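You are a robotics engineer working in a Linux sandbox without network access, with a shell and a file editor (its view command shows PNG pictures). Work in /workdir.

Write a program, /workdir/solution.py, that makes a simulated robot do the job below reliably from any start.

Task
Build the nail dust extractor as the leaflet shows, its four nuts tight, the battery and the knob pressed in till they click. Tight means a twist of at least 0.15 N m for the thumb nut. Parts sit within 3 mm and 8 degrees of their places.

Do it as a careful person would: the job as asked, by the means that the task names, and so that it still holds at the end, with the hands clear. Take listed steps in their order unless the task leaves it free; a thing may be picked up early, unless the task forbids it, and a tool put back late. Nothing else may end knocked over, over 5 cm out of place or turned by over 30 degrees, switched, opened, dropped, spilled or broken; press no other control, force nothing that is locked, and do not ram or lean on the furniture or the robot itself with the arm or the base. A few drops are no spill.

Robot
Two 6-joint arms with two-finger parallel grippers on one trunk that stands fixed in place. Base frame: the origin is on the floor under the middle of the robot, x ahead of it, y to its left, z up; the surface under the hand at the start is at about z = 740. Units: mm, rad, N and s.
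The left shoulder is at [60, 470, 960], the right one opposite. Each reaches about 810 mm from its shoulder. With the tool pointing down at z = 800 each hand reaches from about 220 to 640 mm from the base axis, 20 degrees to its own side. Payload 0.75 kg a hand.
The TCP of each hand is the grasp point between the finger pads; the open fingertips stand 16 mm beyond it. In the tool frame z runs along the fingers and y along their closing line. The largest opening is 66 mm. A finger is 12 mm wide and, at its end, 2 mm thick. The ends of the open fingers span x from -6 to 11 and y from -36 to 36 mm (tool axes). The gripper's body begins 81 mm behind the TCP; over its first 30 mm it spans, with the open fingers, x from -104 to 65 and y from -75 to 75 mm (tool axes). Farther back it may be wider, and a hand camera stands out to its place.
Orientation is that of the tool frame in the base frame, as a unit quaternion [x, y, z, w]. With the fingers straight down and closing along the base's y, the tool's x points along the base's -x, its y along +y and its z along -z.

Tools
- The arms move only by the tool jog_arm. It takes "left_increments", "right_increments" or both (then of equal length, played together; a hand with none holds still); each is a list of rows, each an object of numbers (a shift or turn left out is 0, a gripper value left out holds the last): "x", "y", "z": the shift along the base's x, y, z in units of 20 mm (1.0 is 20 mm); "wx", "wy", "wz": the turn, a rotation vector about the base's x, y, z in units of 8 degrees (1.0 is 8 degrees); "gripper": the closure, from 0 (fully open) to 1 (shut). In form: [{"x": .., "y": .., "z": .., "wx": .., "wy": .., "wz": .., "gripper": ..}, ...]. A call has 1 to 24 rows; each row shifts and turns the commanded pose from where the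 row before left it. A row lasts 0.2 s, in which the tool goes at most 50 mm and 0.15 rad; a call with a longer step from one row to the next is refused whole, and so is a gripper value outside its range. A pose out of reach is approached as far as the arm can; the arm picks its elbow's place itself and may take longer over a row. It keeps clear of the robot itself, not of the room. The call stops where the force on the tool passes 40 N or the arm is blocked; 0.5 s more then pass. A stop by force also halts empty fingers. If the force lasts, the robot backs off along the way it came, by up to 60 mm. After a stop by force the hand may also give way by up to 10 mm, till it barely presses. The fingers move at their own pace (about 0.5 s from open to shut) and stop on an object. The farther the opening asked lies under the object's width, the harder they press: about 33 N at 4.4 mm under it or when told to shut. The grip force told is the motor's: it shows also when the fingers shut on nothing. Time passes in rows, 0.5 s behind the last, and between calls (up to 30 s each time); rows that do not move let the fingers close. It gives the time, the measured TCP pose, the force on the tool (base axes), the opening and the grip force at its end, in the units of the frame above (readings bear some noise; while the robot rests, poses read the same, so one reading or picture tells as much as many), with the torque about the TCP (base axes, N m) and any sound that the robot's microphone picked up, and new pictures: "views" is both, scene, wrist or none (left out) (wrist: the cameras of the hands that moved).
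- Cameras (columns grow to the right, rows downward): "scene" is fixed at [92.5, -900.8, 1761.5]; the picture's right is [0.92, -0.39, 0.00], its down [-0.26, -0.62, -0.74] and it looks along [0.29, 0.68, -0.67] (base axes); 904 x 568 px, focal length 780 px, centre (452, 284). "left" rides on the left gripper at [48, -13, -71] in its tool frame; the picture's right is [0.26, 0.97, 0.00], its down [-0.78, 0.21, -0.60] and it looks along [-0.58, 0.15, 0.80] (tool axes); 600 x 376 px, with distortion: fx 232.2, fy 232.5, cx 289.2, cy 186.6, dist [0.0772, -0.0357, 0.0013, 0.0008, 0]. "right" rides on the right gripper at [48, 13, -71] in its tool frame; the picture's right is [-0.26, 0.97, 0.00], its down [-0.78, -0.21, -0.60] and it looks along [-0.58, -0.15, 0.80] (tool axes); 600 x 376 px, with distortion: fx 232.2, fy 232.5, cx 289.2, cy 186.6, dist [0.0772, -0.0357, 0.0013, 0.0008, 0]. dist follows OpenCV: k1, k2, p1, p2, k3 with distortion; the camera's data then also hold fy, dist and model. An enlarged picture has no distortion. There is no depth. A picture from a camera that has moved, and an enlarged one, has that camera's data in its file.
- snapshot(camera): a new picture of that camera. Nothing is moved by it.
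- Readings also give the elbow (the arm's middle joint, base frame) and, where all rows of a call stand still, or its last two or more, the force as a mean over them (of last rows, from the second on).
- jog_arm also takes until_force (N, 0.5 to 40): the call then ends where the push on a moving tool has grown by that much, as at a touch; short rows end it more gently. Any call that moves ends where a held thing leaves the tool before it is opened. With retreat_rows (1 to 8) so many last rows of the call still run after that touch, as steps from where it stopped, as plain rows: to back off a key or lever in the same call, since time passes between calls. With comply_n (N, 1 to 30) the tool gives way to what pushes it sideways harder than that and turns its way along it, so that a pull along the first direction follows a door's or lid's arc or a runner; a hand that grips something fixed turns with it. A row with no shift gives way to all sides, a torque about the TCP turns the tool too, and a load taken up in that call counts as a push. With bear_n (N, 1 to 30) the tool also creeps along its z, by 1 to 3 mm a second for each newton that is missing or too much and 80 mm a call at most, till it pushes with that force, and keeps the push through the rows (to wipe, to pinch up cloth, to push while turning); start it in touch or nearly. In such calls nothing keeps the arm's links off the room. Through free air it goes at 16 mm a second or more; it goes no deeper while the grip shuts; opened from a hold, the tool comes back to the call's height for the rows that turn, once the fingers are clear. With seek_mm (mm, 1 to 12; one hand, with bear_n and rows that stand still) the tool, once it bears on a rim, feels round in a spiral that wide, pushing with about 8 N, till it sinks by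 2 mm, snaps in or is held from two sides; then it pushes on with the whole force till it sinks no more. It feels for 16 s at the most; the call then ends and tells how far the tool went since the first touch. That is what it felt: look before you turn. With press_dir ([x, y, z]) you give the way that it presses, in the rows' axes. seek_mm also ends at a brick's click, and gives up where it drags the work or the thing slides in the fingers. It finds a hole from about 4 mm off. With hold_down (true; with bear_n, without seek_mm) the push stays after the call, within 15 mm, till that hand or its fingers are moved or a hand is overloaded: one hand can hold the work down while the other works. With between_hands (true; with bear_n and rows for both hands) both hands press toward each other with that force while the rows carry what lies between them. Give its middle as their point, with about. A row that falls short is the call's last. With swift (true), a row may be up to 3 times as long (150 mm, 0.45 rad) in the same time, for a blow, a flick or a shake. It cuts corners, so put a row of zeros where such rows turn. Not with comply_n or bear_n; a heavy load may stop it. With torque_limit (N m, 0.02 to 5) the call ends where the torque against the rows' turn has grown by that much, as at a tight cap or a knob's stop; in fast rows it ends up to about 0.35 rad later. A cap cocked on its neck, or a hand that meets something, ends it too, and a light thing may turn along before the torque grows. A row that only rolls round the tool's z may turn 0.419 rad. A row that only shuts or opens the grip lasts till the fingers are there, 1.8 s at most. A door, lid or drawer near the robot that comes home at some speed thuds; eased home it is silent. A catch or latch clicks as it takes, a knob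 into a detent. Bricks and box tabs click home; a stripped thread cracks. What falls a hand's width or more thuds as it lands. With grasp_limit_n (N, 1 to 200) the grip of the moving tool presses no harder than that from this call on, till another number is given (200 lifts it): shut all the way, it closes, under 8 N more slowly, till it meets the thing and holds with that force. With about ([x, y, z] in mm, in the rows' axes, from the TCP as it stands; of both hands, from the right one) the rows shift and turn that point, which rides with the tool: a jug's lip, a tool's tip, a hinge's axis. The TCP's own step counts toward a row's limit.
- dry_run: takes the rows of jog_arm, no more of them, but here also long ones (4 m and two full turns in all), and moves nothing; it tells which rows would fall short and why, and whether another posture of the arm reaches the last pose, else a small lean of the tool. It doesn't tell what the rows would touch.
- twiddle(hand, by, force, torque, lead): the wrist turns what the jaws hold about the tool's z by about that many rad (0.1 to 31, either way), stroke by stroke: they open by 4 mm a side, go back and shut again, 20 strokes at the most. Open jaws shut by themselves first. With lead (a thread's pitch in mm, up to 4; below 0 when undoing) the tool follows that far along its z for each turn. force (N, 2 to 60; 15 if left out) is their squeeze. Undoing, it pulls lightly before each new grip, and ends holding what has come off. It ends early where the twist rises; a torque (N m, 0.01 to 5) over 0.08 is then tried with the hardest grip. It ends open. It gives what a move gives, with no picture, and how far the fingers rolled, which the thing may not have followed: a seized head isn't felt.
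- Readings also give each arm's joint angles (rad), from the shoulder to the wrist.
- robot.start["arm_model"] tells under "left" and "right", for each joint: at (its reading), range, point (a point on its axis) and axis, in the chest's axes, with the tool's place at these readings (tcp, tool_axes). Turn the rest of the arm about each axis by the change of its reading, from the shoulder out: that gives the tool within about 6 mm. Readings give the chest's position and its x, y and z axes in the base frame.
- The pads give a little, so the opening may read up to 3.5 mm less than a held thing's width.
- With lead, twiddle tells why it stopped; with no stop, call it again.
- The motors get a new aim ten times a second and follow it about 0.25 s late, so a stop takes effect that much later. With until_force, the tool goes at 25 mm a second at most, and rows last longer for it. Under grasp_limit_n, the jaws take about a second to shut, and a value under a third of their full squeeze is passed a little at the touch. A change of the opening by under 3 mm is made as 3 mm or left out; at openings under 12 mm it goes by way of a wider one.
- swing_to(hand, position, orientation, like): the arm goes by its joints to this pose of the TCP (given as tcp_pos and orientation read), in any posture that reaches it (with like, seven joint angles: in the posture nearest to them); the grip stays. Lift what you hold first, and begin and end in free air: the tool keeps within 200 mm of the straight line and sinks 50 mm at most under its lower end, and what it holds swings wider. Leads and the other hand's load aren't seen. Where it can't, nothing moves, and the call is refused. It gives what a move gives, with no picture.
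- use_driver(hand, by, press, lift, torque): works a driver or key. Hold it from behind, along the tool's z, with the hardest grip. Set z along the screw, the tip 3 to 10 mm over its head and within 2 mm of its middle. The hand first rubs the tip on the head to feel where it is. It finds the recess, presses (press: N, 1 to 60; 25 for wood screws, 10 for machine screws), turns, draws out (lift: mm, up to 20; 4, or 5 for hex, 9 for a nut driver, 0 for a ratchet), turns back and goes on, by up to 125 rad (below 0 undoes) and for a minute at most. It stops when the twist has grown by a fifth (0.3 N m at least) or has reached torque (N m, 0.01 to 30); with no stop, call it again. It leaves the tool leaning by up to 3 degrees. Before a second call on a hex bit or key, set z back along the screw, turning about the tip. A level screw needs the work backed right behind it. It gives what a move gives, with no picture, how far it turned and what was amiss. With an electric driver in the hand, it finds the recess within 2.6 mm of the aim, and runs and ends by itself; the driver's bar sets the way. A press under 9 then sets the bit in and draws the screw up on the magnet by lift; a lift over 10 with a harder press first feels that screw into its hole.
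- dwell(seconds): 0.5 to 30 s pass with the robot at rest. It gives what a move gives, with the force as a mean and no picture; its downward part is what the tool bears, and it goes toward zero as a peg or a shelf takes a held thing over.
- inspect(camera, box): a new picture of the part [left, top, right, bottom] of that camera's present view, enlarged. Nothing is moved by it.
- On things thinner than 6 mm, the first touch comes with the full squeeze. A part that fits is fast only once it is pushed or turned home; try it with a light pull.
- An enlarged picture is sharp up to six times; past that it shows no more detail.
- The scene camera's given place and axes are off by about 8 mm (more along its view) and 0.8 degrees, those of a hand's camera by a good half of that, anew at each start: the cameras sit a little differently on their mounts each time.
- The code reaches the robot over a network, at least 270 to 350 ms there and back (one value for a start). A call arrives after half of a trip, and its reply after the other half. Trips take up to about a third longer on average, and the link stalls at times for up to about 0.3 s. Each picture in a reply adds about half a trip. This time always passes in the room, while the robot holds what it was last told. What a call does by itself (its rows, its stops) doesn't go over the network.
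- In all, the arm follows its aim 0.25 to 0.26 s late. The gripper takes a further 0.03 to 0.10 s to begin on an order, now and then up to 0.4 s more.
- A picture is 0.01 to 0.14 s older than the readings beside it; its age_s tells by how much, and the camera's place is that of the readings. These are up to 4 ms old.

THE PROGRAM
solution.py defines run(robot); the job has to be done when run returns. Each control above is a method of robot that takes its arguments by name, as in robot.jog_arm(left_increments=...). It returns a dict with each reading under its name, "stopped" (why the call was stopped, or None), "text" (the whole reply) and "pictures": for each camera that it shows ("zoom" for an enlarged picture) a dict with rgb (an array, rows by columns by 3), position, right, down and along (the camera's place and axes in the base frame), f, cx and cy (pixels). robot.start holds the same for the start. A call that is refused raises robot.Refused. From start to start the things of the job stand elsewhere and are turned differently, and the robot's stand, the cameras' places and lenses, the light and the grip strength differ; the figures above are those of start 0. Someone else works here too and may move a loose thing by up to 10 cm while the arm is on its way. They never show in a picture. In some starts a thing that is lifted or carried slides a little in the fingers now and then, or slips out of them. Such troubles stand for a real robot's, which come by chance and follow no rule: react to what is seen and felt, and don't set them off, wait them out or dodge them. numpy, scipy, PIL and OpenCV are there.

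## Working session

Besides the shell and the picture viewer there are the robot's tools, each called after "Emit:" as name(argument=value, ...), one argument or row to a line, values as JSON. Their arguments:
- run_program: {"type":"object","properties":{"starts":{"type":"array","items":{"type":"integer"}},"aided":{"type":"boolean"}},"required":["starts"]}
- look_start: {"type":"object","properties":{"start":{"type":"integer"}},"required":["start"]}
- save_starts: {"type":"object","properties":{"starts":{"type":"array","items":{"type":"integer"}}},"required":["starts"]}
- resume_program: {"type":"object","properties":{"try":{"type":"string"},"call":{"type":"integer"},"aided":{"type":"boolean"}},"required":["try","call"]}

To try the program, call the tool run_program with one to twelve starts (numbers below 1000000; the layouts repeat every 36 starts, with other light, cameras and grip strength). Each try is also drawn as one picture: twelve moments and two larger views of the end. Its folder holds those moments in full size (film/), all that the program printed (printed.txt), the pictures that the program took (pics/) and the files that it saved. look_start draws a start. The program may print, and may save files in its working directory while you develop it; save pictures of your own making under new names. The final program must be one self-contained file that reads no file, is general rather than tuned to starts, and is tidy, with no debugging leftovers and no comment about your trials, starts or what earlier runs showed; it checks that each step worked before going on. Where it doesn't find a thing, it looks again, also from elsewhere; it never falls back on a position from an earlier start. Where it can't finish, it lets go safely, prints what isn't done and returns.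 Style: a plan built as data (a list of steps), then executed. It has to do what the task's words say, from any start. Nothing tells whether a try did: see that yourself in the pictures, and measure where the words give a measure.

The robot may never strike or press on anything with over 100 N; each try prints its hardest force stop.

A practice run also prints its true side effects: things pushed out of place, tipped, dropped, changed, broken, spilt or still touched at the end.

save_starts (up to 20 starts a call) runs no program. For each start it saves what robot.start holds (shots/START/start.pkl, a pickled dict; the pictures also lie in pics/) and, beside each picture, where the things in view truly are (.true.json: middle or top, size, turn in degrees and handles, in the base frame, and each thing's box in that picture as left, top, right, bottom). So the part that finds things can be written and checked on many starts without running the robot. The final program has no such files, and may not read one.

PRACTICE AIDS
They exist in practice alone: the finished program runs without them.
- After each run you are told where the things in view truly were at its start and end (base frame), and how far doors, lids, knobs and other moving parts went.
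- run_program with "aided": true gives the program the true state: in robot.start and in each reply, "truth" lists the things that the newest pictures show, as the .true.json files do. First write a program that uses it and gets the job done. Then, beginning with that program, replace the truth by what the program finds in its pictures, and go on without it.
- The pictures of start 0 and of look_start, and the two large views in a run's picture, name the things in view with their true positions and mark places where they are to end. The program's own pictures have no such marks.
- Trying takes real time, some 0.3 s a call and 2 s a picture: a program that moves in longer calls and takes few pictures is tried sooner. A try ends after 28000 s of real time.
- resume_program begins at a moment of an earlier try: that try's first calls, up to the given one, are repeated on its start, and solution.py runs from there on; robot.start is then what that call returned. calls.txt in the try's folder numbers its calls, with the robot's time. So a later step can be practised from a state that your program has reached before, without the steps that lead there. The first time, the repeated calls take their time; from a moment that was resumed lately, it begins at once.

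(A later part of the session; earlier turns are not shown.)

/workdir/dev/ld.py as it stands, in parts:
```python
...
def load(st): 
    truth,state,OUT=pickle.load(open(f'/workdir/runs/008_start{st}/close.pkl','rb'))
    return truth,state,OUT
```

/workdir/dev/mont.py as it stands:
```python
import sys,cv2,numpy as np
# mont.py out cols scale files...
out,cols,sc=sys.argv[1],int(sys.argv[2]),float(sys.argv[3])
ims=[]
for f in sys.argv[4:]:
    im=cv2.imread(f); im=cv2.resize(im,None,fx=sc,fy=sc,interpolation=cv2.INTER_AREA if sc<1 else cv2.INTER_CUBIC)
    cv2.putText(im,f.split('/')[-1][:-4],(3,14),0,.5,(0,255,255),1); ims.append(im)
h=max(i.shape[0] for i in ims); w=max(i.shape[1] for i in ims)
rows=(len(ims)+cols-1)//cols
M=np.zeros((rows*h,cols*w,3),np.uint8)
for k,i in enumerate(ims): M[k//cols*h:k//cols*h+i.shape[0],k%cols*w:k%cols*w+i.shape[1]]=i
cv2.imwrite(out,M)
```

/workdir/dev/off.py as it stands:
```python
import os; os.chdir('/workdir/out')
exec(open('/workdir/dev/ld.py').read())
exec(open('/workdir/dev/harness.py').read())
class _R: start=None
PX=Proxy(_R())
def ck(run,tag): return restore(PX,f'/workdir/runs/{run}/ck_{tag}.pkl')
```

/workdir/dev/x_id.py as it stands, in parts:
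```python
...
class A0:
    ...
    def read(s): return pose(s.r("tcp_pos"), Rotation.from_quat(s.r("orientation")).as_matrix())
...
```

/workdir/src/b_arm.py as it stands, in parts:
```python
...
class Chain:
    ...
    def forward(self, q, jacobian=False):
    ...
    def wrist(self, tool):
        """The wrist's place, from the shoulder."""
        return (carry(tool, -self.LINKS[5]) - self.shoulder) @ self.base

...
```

Emit:
resume_program(
  try="014_start15",
  call=207,
)

```text
start 15: the program ran to its end; ended at 804 s after 227 calls; force stops 0; side effects: dx spacer2 is still touched; picture: runs/019_start15/film.png
truly, at the start (base frame, mm): extractor housing middle [460.0, 200.0, 784.0], turned -90.0 degrees; fan damper middle [270.0, 570.0, 745.0], turned 122.0 degrees; frame spacer middle [277.0, 527.0, 745.0], turned 1.0 degrees; fan damper middle [327.0, 329.0, 745.0], turned 92.0 degrees; frame spacer middle [289.0, 129.0, 745.0], turned -135.0 degrees; fan damper middle [288.0, 697.0, 745.0], turned 179.0 degrees; frame spacer middle [350.0, 470.0, 753.0], turned 80.0 degrees; fan damper middle [301.0, 663.0, 745.0], turned 18.0 degrees; frame spacer middle [291.0, 330.0, 745.0], turned -67.0 degrees; extractor fan middle [482.0, 638.0, 760.0], turned 137.0 degrees; filter frame middle [547.0, 407.0, 759.0], turned -125.0 degrees; filter cassette middle [546.0, -139.0, 758.0], turned -90.0 degrees; filter cassette middle [529.0, -312.0, 750.0], turned 113.0 degrees; extractor grille middle [497.0, -1.0, 763.0], turned 92.0 degrees; wrist rest middle [313.0, -147.0, 763.0], turned 80.0 degrees; thumb nut middle [282.0, 53.0, 747.0], turned 87.0 degrees
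truly, at the end (base frame, mm): extractor housing middle [460.0, 200.0, 784.0], turned -90.0 degrees; frame spacer middle [277.0, 527.0, 745.0], turned 1.0 degrees; frame spacer middle [487.0, 279.0, 788.0], turned -103.0 degrees; frame spacer middle [492.0, 171.0, 856.0], turned 51.0 degrees; frame spacer middle [291.0, 330.0, 745.0], turned -67.0 degrees; extractor fan middle [436.0, 225.0, 770.0], turned 90.0 degrees; filter frame middle [547.0, 407.0, 759.0], turned -125.0 degrees; filter cassette middle [546.0, -139.0, 758.0], turned -90.0 degrees; filter cassette middle [529.0, -312.0, 750.0], turned 113.0 degrees; extractor grille middle [497.0, -1.0, 763.0], turned 92.0 degrees; wrist rest middle [313.0, -147.0, 763.0], turned 80.0 degrees; thumb nut middle [282.0, 53.0, 747.0], turned 87.0 degrees; thumb nut middle [375.0, -31.0, 755.0], turned 163.0 degrees; thumb nut middle [282.0, 295.0, 747.0], turned -176.0 degrees; thumb nut middle [305.0, 189.0, 747.0], turned 177.0 degrees; battery pack middle [444.0, -139.0, 769.0], turned -90.0 degrees
; f=w.housing_from(arm); log('  housing q%.2f'%f.quality,f.count,twist_between(b.housing,f.pose,how.goal[:3,3])*DEG)
    ~~~~~~~~~~~~^^^^^^^^^^^^^^^^^^
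  File "solution.py", line 1480, in check_load
    raise Lost("the %s has left the hand" % kind.name)
<run_path>.Lost: the spacer has left the hand
```

```bash
cd /workdir && cat runs/019_start15/log.txt | cut -c1-200 | grep -v '^      ' ; python dev/mont.py out/m1.png 5 .6 runs/019_start15/f_*.jpg
```

```text
PUT damper left lean 0.0
   fit damper q0.92 102 [ 0.3  0.2 -0.4  0.  -0.  -0. ]
   fit damper q0.79 55 [ 0.1  0.6 -0.3  0.2 -0.4 -0. ]
  gap 14.0 8.7
   fit damper q0.78 55 [ 0.1 -0.  -0.2  0.1  0.1  0. ]
  housing q0.65 249 [-0.   0.3  0.1  0.  -0.  -0. ]
  ok True height over seat 61.942820975362565
PUT damper left lean 10.000000000000012
   fit damper q0.93 102 [ 0.1 -0.2 -0.2  0.  -0.  -0. ]
   fit damper q0.89 57 [ 0.4  0.5 -0.2 -0.1 -0.1  0. ]
  gap 14.5 8.0
   fit damper q0.85 57 [ 0.   0.  -0.1 -0.   0.2 -0. ]
  housing q0.74 310 [ 0.4  0.2  0.2  0.1 -0.   0.1]
  ok True height over seat 61.103963793738444
PUT damper left lean 0.0
   fit damper q0.91 102 [ 0.2  0.2 -0.3  0.  -0.  -0. ]
   fit damper q0.78 56 [-0.6  0.  -0.3  0.8 -0.7 -0. ]
  gap 14.3 7.8
   fit damper q0.80 56 [ 0.1 -0.  -0.2  0.1  0.2 -0. ]
  housing q0.64 357 [-0.1 -0.  -0.3 -0.  -0.  -0. ]
  ok True height over seat 61.79000897236892
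PUT damper left lean 0.0
   fit damper q0.92 102 [ 0.4  0.1 -0.5  0.  -0.   0. ]
   fit damper q0.80 58 [-0.3  0.4 -0.1 -0.1 -0.3 -0. ]
  gap 14.5 9.0
   fit damper q0.82 58 [ 0.  -0.  -0.1  0.1  0.2 -0. ]
  housing q0.80 409 [ 0.2 -0.2 -0.1  0.  -0.   0.1]
  ok True height over seat 61.101841647864944
CK dampers call 337 t 659.2
PUT fan left lean 0.0
   fit fan q0.92 299 [ 0.2 -0.1 -0.2  0.  -0.1  0.1]
   fit fan q0.92 287 [ 1.   0.8 -0.1  0.3 -0.4  0.2]
  gap 39.1 29.6
   fit fan q0.88 282 [ 0.1 -0.1  0.   0.1  0.  -0.1]
  housing q0.39 8 [-0.1 -0.   0.  -0.  -0.  -0. ]
  ok False height over seat -0.2989214463425469
CK fan call 388 t 733.5
PUT spacer left lean 0.0
   fit spacer q0.79 91 [-0.1 -0.1 -0.2  0.1 -0.1 -0. ]
   fit spacer q0.49 46 [ 0.5  0.6 -0.4 -0.3  0.9 -0. ]
  gap 10.8 13.7
   fit spacer q0.46 45 [-0.  -0.1 -0.1 -0.2  0.2  0. ]
  housing q0.71 187 [-0.3  0.4  0.2  0.  -0.   0.1]
  ok True height over seat 27.58572919563062
PUT spacer left lean 0.0
   fit spacer q0.91 91 [ 0.2 -0.3 -0.2  0.  -0.   0. ]
   fit spacer q0.57 45 [ 0.2  0.4 -0.6 -0.1 -0.  -0. ]
  gap 11.0 13.5
   fit spacer q0.43 45 [ 0.2  0.1 -0.2  0.1  0.5 -0. ]
Traceback (most recent call last):
  File "solution.py", line 1558, in run
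    try: main(PX)
  File "solution.py", line 1604, in main
    for x,y in POSTS: put(w,SPACER,pose((x,y,43.5)),POST_TOP-43.5,27)
  File "solution.py", line 1590, in put
    w.check_load(arm,spread(.7,1)); f=w.housing_from(arm); log('  housing q%.2f'%f.quality,f.count,twist_between(b.housing,f.pose,how.goal[:3,3])*DEG)
    ~~~~~~~~~~~~^^^^^^^^^^^^^^^^^^
  File "solution.py", line 1480, in check_load
    raise Lost("the %s has left the hand" % kind.name)
<run_path>.Lost: the spacer has left the hand
```

```bash
cd /workdir && awk '/PUT fan/,/CK fan/' runs/019_start15/log.txt | cut -c1-200; python dev/mont.py out/m1.png 4 .75 $(ls runs/019_start15/f_*.jpg | tail -11)
```

```text
PUT fan left lean 0.0
      340 z822.4 err [-0.7 -0.9 -1.   0.1 -0.  -0.2] F [1.1 0.7 3.5] gap 50.4
   fit fan q0.92 299 [ 0.2 -0.1 -0.2  0.  -0.1  0.1]
      342 z796.2 err [-1.4 -0.8  0.8  0.1 -0.3 -0.4] F [2.  1.3 3.5] gap 50.4
      343 z791.2 err [-0.4  0.5 -0.3  0.3 -0.   0. ] F [1.6 1.2 3.4] gap 50.4
      344 z787.2 err [ 1.3  0.9  1.   0.4 -0.6  0.3] F [-0.9 -0.5  3.1] gap 50.4
      345 z784.2 err [ 1.3  0.8  0.5  0.5 -0.7  0.2] F [-2.9 -1.   2.4] gap 50.4
      346 z782.2 err [ 0.1  0.6 -0.1  0.3 -0.5  0.1] F [-2.8 -1.   3.6] gap 50.4
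      348 z822.2 err [-2.6 -0.7 -0.6 -0.1  0.3  0. ] F [-0.2 -0.8 -8.5] gap 39.1
   fit fan q0.92 287 [ 1.   0.8 -0.1  0.3 -0.4  0.2]
  gap 39.1 29.6
      351 z883.9 err [ 0.6  1.3  1.3 -0.3 -0.1 -0. ] F [1.7 0.  2.4] gap 39.1
   fit fan q0.88 282 [ 0.1 -0.1  0.   0.1  0.  -0.1]
  housing q0.39 8 [-0.1 -0.   0.  -0.  -0.  -0. ]
      354 z878.3 err [ 1.2  0.8  2.  -0.4 -0.1  0.1] F [ 0.8 -0.6  1.7] gap 39.1
      355 z873.3 err [ 0.7  1.2  1.3 -0.5 -0.3  0.1] F [-2.2  0.3  1.3] gap 39.1
      356 z869.3 err [-0.7  0.7 -0.4 -0.4  0.2 -0.2] F [ 2.1 -1.2  2.4] gap 39.1
      357 z866.3 err [-0.6  0.1 -0.4 -0.4  0.3 -0.2] F [ 1.5 -1.2  2.3] gap 39.1
      358 z864.3 err [-0.7 -0.9 -0.7 -0.6 -0.1 -0.1] F [ 0.4 -0.6  3.2] gap 39.1
      359 z864.3 err [-0.6 -1.  -0.4 -0.6 -0.1 -0.1] F [ 0.7 -1.5  2.1] gap 39.1
      360 z864.3 err [-0.4 -1.3  0.6 -0.6 -0.2 -0.1] F [-2.4  1.5  1.7] gap 39.1
      361 z864.3 err [-1.  -0.8  0.6 -0.4  0.   0.3] F [-0.9  0.5  1.8] gap 39.1
      363 z862.2 err [-0.7 -0.8 -0.5 -0.3  0.1  0.2] F [ 1.6 -0.7  3.2] gap 39.1
      364 z860.1 err [-0.4 -0.8 -1.1 -0.3  0.1  0.2] F [ 1.7 -0.9  1.9] gap 39.1
      365 z858.0 err [-0.7 -0.6  0.1 -0.5 -0.1  0.2] F [0.8 0.5 1.9] gap 39.1
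      366 z855.9 err [-0.4 -0.1 -0.2 -0.3  0.   0.3] F [ 1.9 -0.1  3.2] gap 39.1
      367 z853.8 err [ 0.1 -0.3  0.7 -0.5 -0.1  0.3] F [-1.2  1.8  1.9] gap 39.1
      368 z850.0 err [-0.5  0.2 -0.6 -0.4  0.   0.2] F [ 0.5 -0.5  2.5] gap 39.1
      369 z846.1 err [-0.6 -0.  -0.8 -0.3  0.   0. ] F [ 2.1 -1.1  2.6] gap 39.1
      370 z842.2 err [-0.6  0.1 -0.3 -0.3  0.   0.2] F [ 1.3 -1.3  2.7] gap 39.1
      371 z838.3 err [-0.6 -0.1 -0.6 -0.3  0.   0.1] F [ 1.7 -1.2  2.2] gap 39.1
      372 z834.4 err [-0.6  0.1 -0.7 -0.4 -0.1  0.1] F [ 0.8 -0.9  3.4] gap 39.1
      373 z830.5 err [-0.2 -0.3  0.3 -0.1 -0.2  0.1] F [-2.3  1.6  0.8] gap 39.1
      374 z826.6 err [-0.  -0.6  0.4 -0.1 -0.5  0.1] F [-0.3 -0.6  2.7] gap 39.1
      375 z822.7 err [-0.5 -0.3  0.4 -0.1 -0.6  0.1] F [0.7 0.  2.7] gap 39.1
      376 z818.8 err [-0.1 -0.6 -0.  -0.1 -0.6  0.1] F [ 0.8 -0.6  2.1] gap 39.1
      377 z815.0 err [-0.2 -0.3 -0.2 -0.1 -0.6  0. ] F [ 0.7 -0.8  2.7] gap 39.1
      378 z811.1 err [-0.5 -0.5 -0.2 -0.1 -0.5  0. ] F [ 1.4 -0.8  2.2] gap 39.1
      379 z807.2 err [-0.4 -0.4 -0.5 -0.1 -0.4  0. ] F [ 1.2 -0.8  2.1] gap 39.1
      380 z803.3 err [-0.  -0.5 -0.2 -0.2 -0.7 -0. ] F [-0.8  0.2  2.8] gap 39.1
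      381 z799.4 err [-1.1 -0.3 -0.4 -0.1 -0.4 -0. ] F [ 0.8 -0.1  2.2] gap 39.1
      382 z795.5 err [-0.9 -0.4 -0.9 -0.  -0.6 -0. ] F [ 1.7 -0.6  2.9] gap 39.1
      383 z791.6 err [-0.8 -0.4 -0.8 -0.  -0.4 -0.1] F [ 0.6 -1.   4.4] gap 39.1
      384 z787.7 err [-1.  -0.4 -3.9  0.  -0.2 -0.1] F [-0.7  0.   8.8] gap 39.1
      385 z783.8 err [-1.2 -0.3 -7.7  0.  -0.2  0. ] F [-3.   3.  16.5] gap 39.1
  ok False height over seat -0.2989214463425469
      388 z875.8 err [-3.2  1.5 -4.2  0.5  0.4  0.5] F [ 0.3  0.3 -6. ] gap 43.0
CK fan call 388 t 733.5
```

View /workdir/out/m1.png

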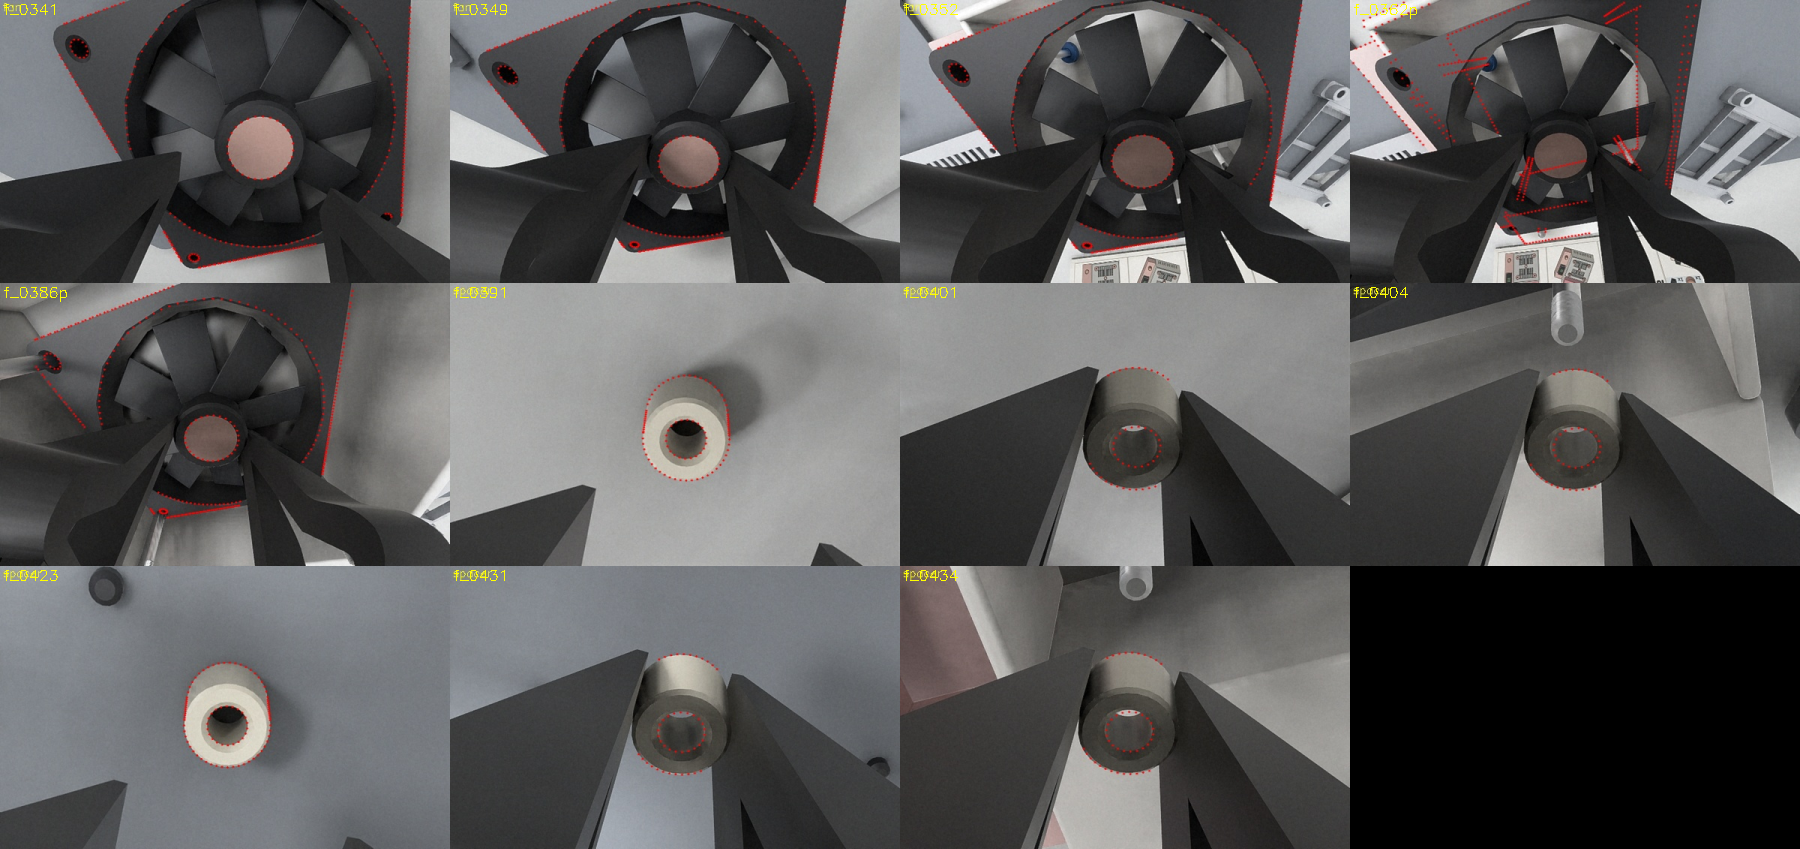

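```bash
cd /workdir && cat > dev/k2.py <<'EOF'
exec(open('/workdir/dev/off.py').read())
w=ck('014_start15','survey'); arm=w.bench.arms[0]
R=pickle.load(open('/workdir/runs/019_start15/rec.pkl','rb'))
D=np.array([r[1]-r[2] for r in R]); T=np.array([arm.chain.forward(r[2],True)[1].T@np.r_[r[3][:3]/1000,r[3][3:]] for r in R]); Q=np.array([r[2] for r in R]); W=np.array([r[4] for r in R])
out=np.array([np.hypot(*arm.chain.wrist(arm.chain.forward(q))[:2]) for q in Q])
np.set_printoptions(precision=3)
for j in range(6):
    A=np.c_[D[:,j],np.ones(len(D)),out-400]; c=np.linalg.lstsq(A,T[:,j],rcond=None)[0]
    print(j,c,'res',np.std(A@c-T[:,j]),'sd T',T[:,j].std(),'sd D',D[:,j].std())
for r,d,t in list(zip(R,D,T))[135:160]: print(d*1000,t,r[3][:3])
EOF
python dev/k2.py
```

```text
0 [-6.766  0.015  0.   ] res 0.2237775454447237 sd T 0.22554083101637176 sd D 0.0032185053329435824
1 [-106.485   -2.058   -0.005] res 0.688267960940286 sd T 1.2469939556903702 sd D 0.009759844698274131
2 [-110.45     0.219   -0.001] res 1.0128423235187203 sd T 1.184959226914784 sd D 0.005493158364989106
3 [-3.996  0.011  0.   ] res 0.09102194457077012 sd T 0.097516120562469 sd D 0.0040517337628383525
4 [-14.382   0.067   0.   ] res 0.47850050727715104 sd T 0.48401266713370916 sd D 0.004904286226287683
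5 [-0.742 -0.003  0.   ] res 0.036546019835915815 sd T 0.036966801821601565 sd D 0.005940232326528277
[ -3.722 -48.435  -1.568   2.39    0.579 -10.545] [ 0.149  2.448  1.33   0.12  -0.288  0.033] [ 0.3  0.3 -6. ]
[-8.626 -7.673  5.907  4.057 -2.584 -8.001] [-0.193 -1.414 -1.004  0.062  0.043  0.057] [ 0.4 -1.2  3.6]
[ -8.992  -5.854   5.486   3.58   -3.8   -13.587] [ 0.185 -1.623 -1.529  0.072 -0.231  0.008] [ 1.9 -2.   3.4]
[-7.95  -7.918  4.247 -2.77  -8.567 -4.123] [ 0.288 -0.588  0.46   0.188  0.631  0.064] [-0.4  2.1  2.9]
[-6.462 -7.199  6.472  1.692 -8.909 -2.329] [-0.014 -1.352 -0.568  0.122  0.275  0.063] [ 0.2 -0.1  3.9]
[ -7.713  -7.239   4.576   6.91   -5.785 -10.8  ] [ 0.03  -1.205 -0.415 -0.023  0.336 -0.026] [0.  0.  3.7]
[ -6.59   -8.445   3.979   7.517  -7.071 -10.367] [ 0.287 -0.451  0.771 -0.017  0.829 -0.076] [-1.   2.4  3.1]
[ -6.59   -8.688   3.984  11.077  -9.202 -13.219] [-0.282 -0.254  1.143 -0.178  0.892 -0.048] [-2.7  2.6  2.8]
[ -5.229  -9.907   5.856   0.166 -10.506  -4.028] [ 0.284  0.278  1.634 -0.017  1.051 -0.066] [-2.   3.9  1.9]
[ -5.872 -42.803  -6.731   1.741   1.916  -7.589] [ 0.183  2.722  1.642  0.105 -0.077  0.034] [-0.1  1.1 -6.8]
[ -0.739 -12.945  16.473   0.733 -14.414   1.391] [-0.128 -1.785 -1.476  0.106 -0.112  0.036] [ 1.9 -1.1  4. ]
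[ -5.129 -15.775  18.759   3.616 -15.742  -5.944] [-0.209 -1.891 -1.58  -0.047 -0.172 -0.015] [ 1.9 -1.4  4.1]
[ -4.03  -11.788  12.34   -4.564  -6.894   1.883] [ 0.044 -1.613 -1.231  0.172 -0.015  0.066] [ 1.6 -0.5  3.7]
[ -4.354 -14.985  17.382   2.249 -14.048  -3.988] [-0.116 -1.123 -0.046  0.018  0.567 -0.013] [-1.8  0.5  3.2]
[ -3.865 -15.695  20.34    3.39  -16.217  -4.24 ] [-0.102 -1.555 -1.275 -0.001 -0.065 -0.026] [ 1.7 -1.1  3.5]
[ -4.139 -12.733  15.418   2.405 -11.397  -4.028] [ 0.202 -2.227 -1.85   0.062 -0.224 -0.026] [ 2.6 -0.8  4.7]
[-4.216 -8.771  8.379  1.802 -6.412 -1.591] [-0.176 -1.875 -1.299 -0.081  0.041 -0.025] [ 1.1 -1.   4.3]
[-4.117 -7.568 10.017  1.81  -9.214 -3.431] [ 0.254 -2.054 -1.729  0.106 -0.186 -0.035] [ 2.6 -0.7  4.4]
[-4.435 -8.41  11.474 -0.917 -8.264 -2.337] [ 0.022 -2.191 -1.977  0.011 -0.363 -0.007] [ 2.9 -1.3  4.4]
[-5.273 -8.958  9.14   1.137 -4.948 -3.872] [ 0.208 -2.329 -2.226  0.076 -0.451 -0.035] [ 3.7 -1.3  4.6]
[ -5.131 -11.801  11.624   1.512  -6.561  -3.814] [ 0.259 -1.417 -0.619  0.133  0.266  0.009] [0.  0.6 3.5]
[ -5.412 -12.079  11.914   1.391  -6.567  -3.842] [ 0.117 -2.037 -2.17   0.079 -0.54  -0.016] [ 4.  -1.6  3.8]
[ -4.164 -13.986  15.106  -0.456 -10.28   -1.601] [-0.244 -1.613 -0.92  -0.022  0.191  0.035] [ 0.4 -0.7  3.9]
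[ -5.582 -12.005  14.822   1.235  -9.553  -3.684] [ 0.023 -1.929 -1.711  0.143 -0.268  0.083] [ 2.7 -1.   3.9]
[ -5.178 -46.895  -3.407  -0.011   2.201   1.771] [-0.546  2.507  1.425 -0.2   -0.209 -0.012] [-0.8 -0.9 -5.8]
```

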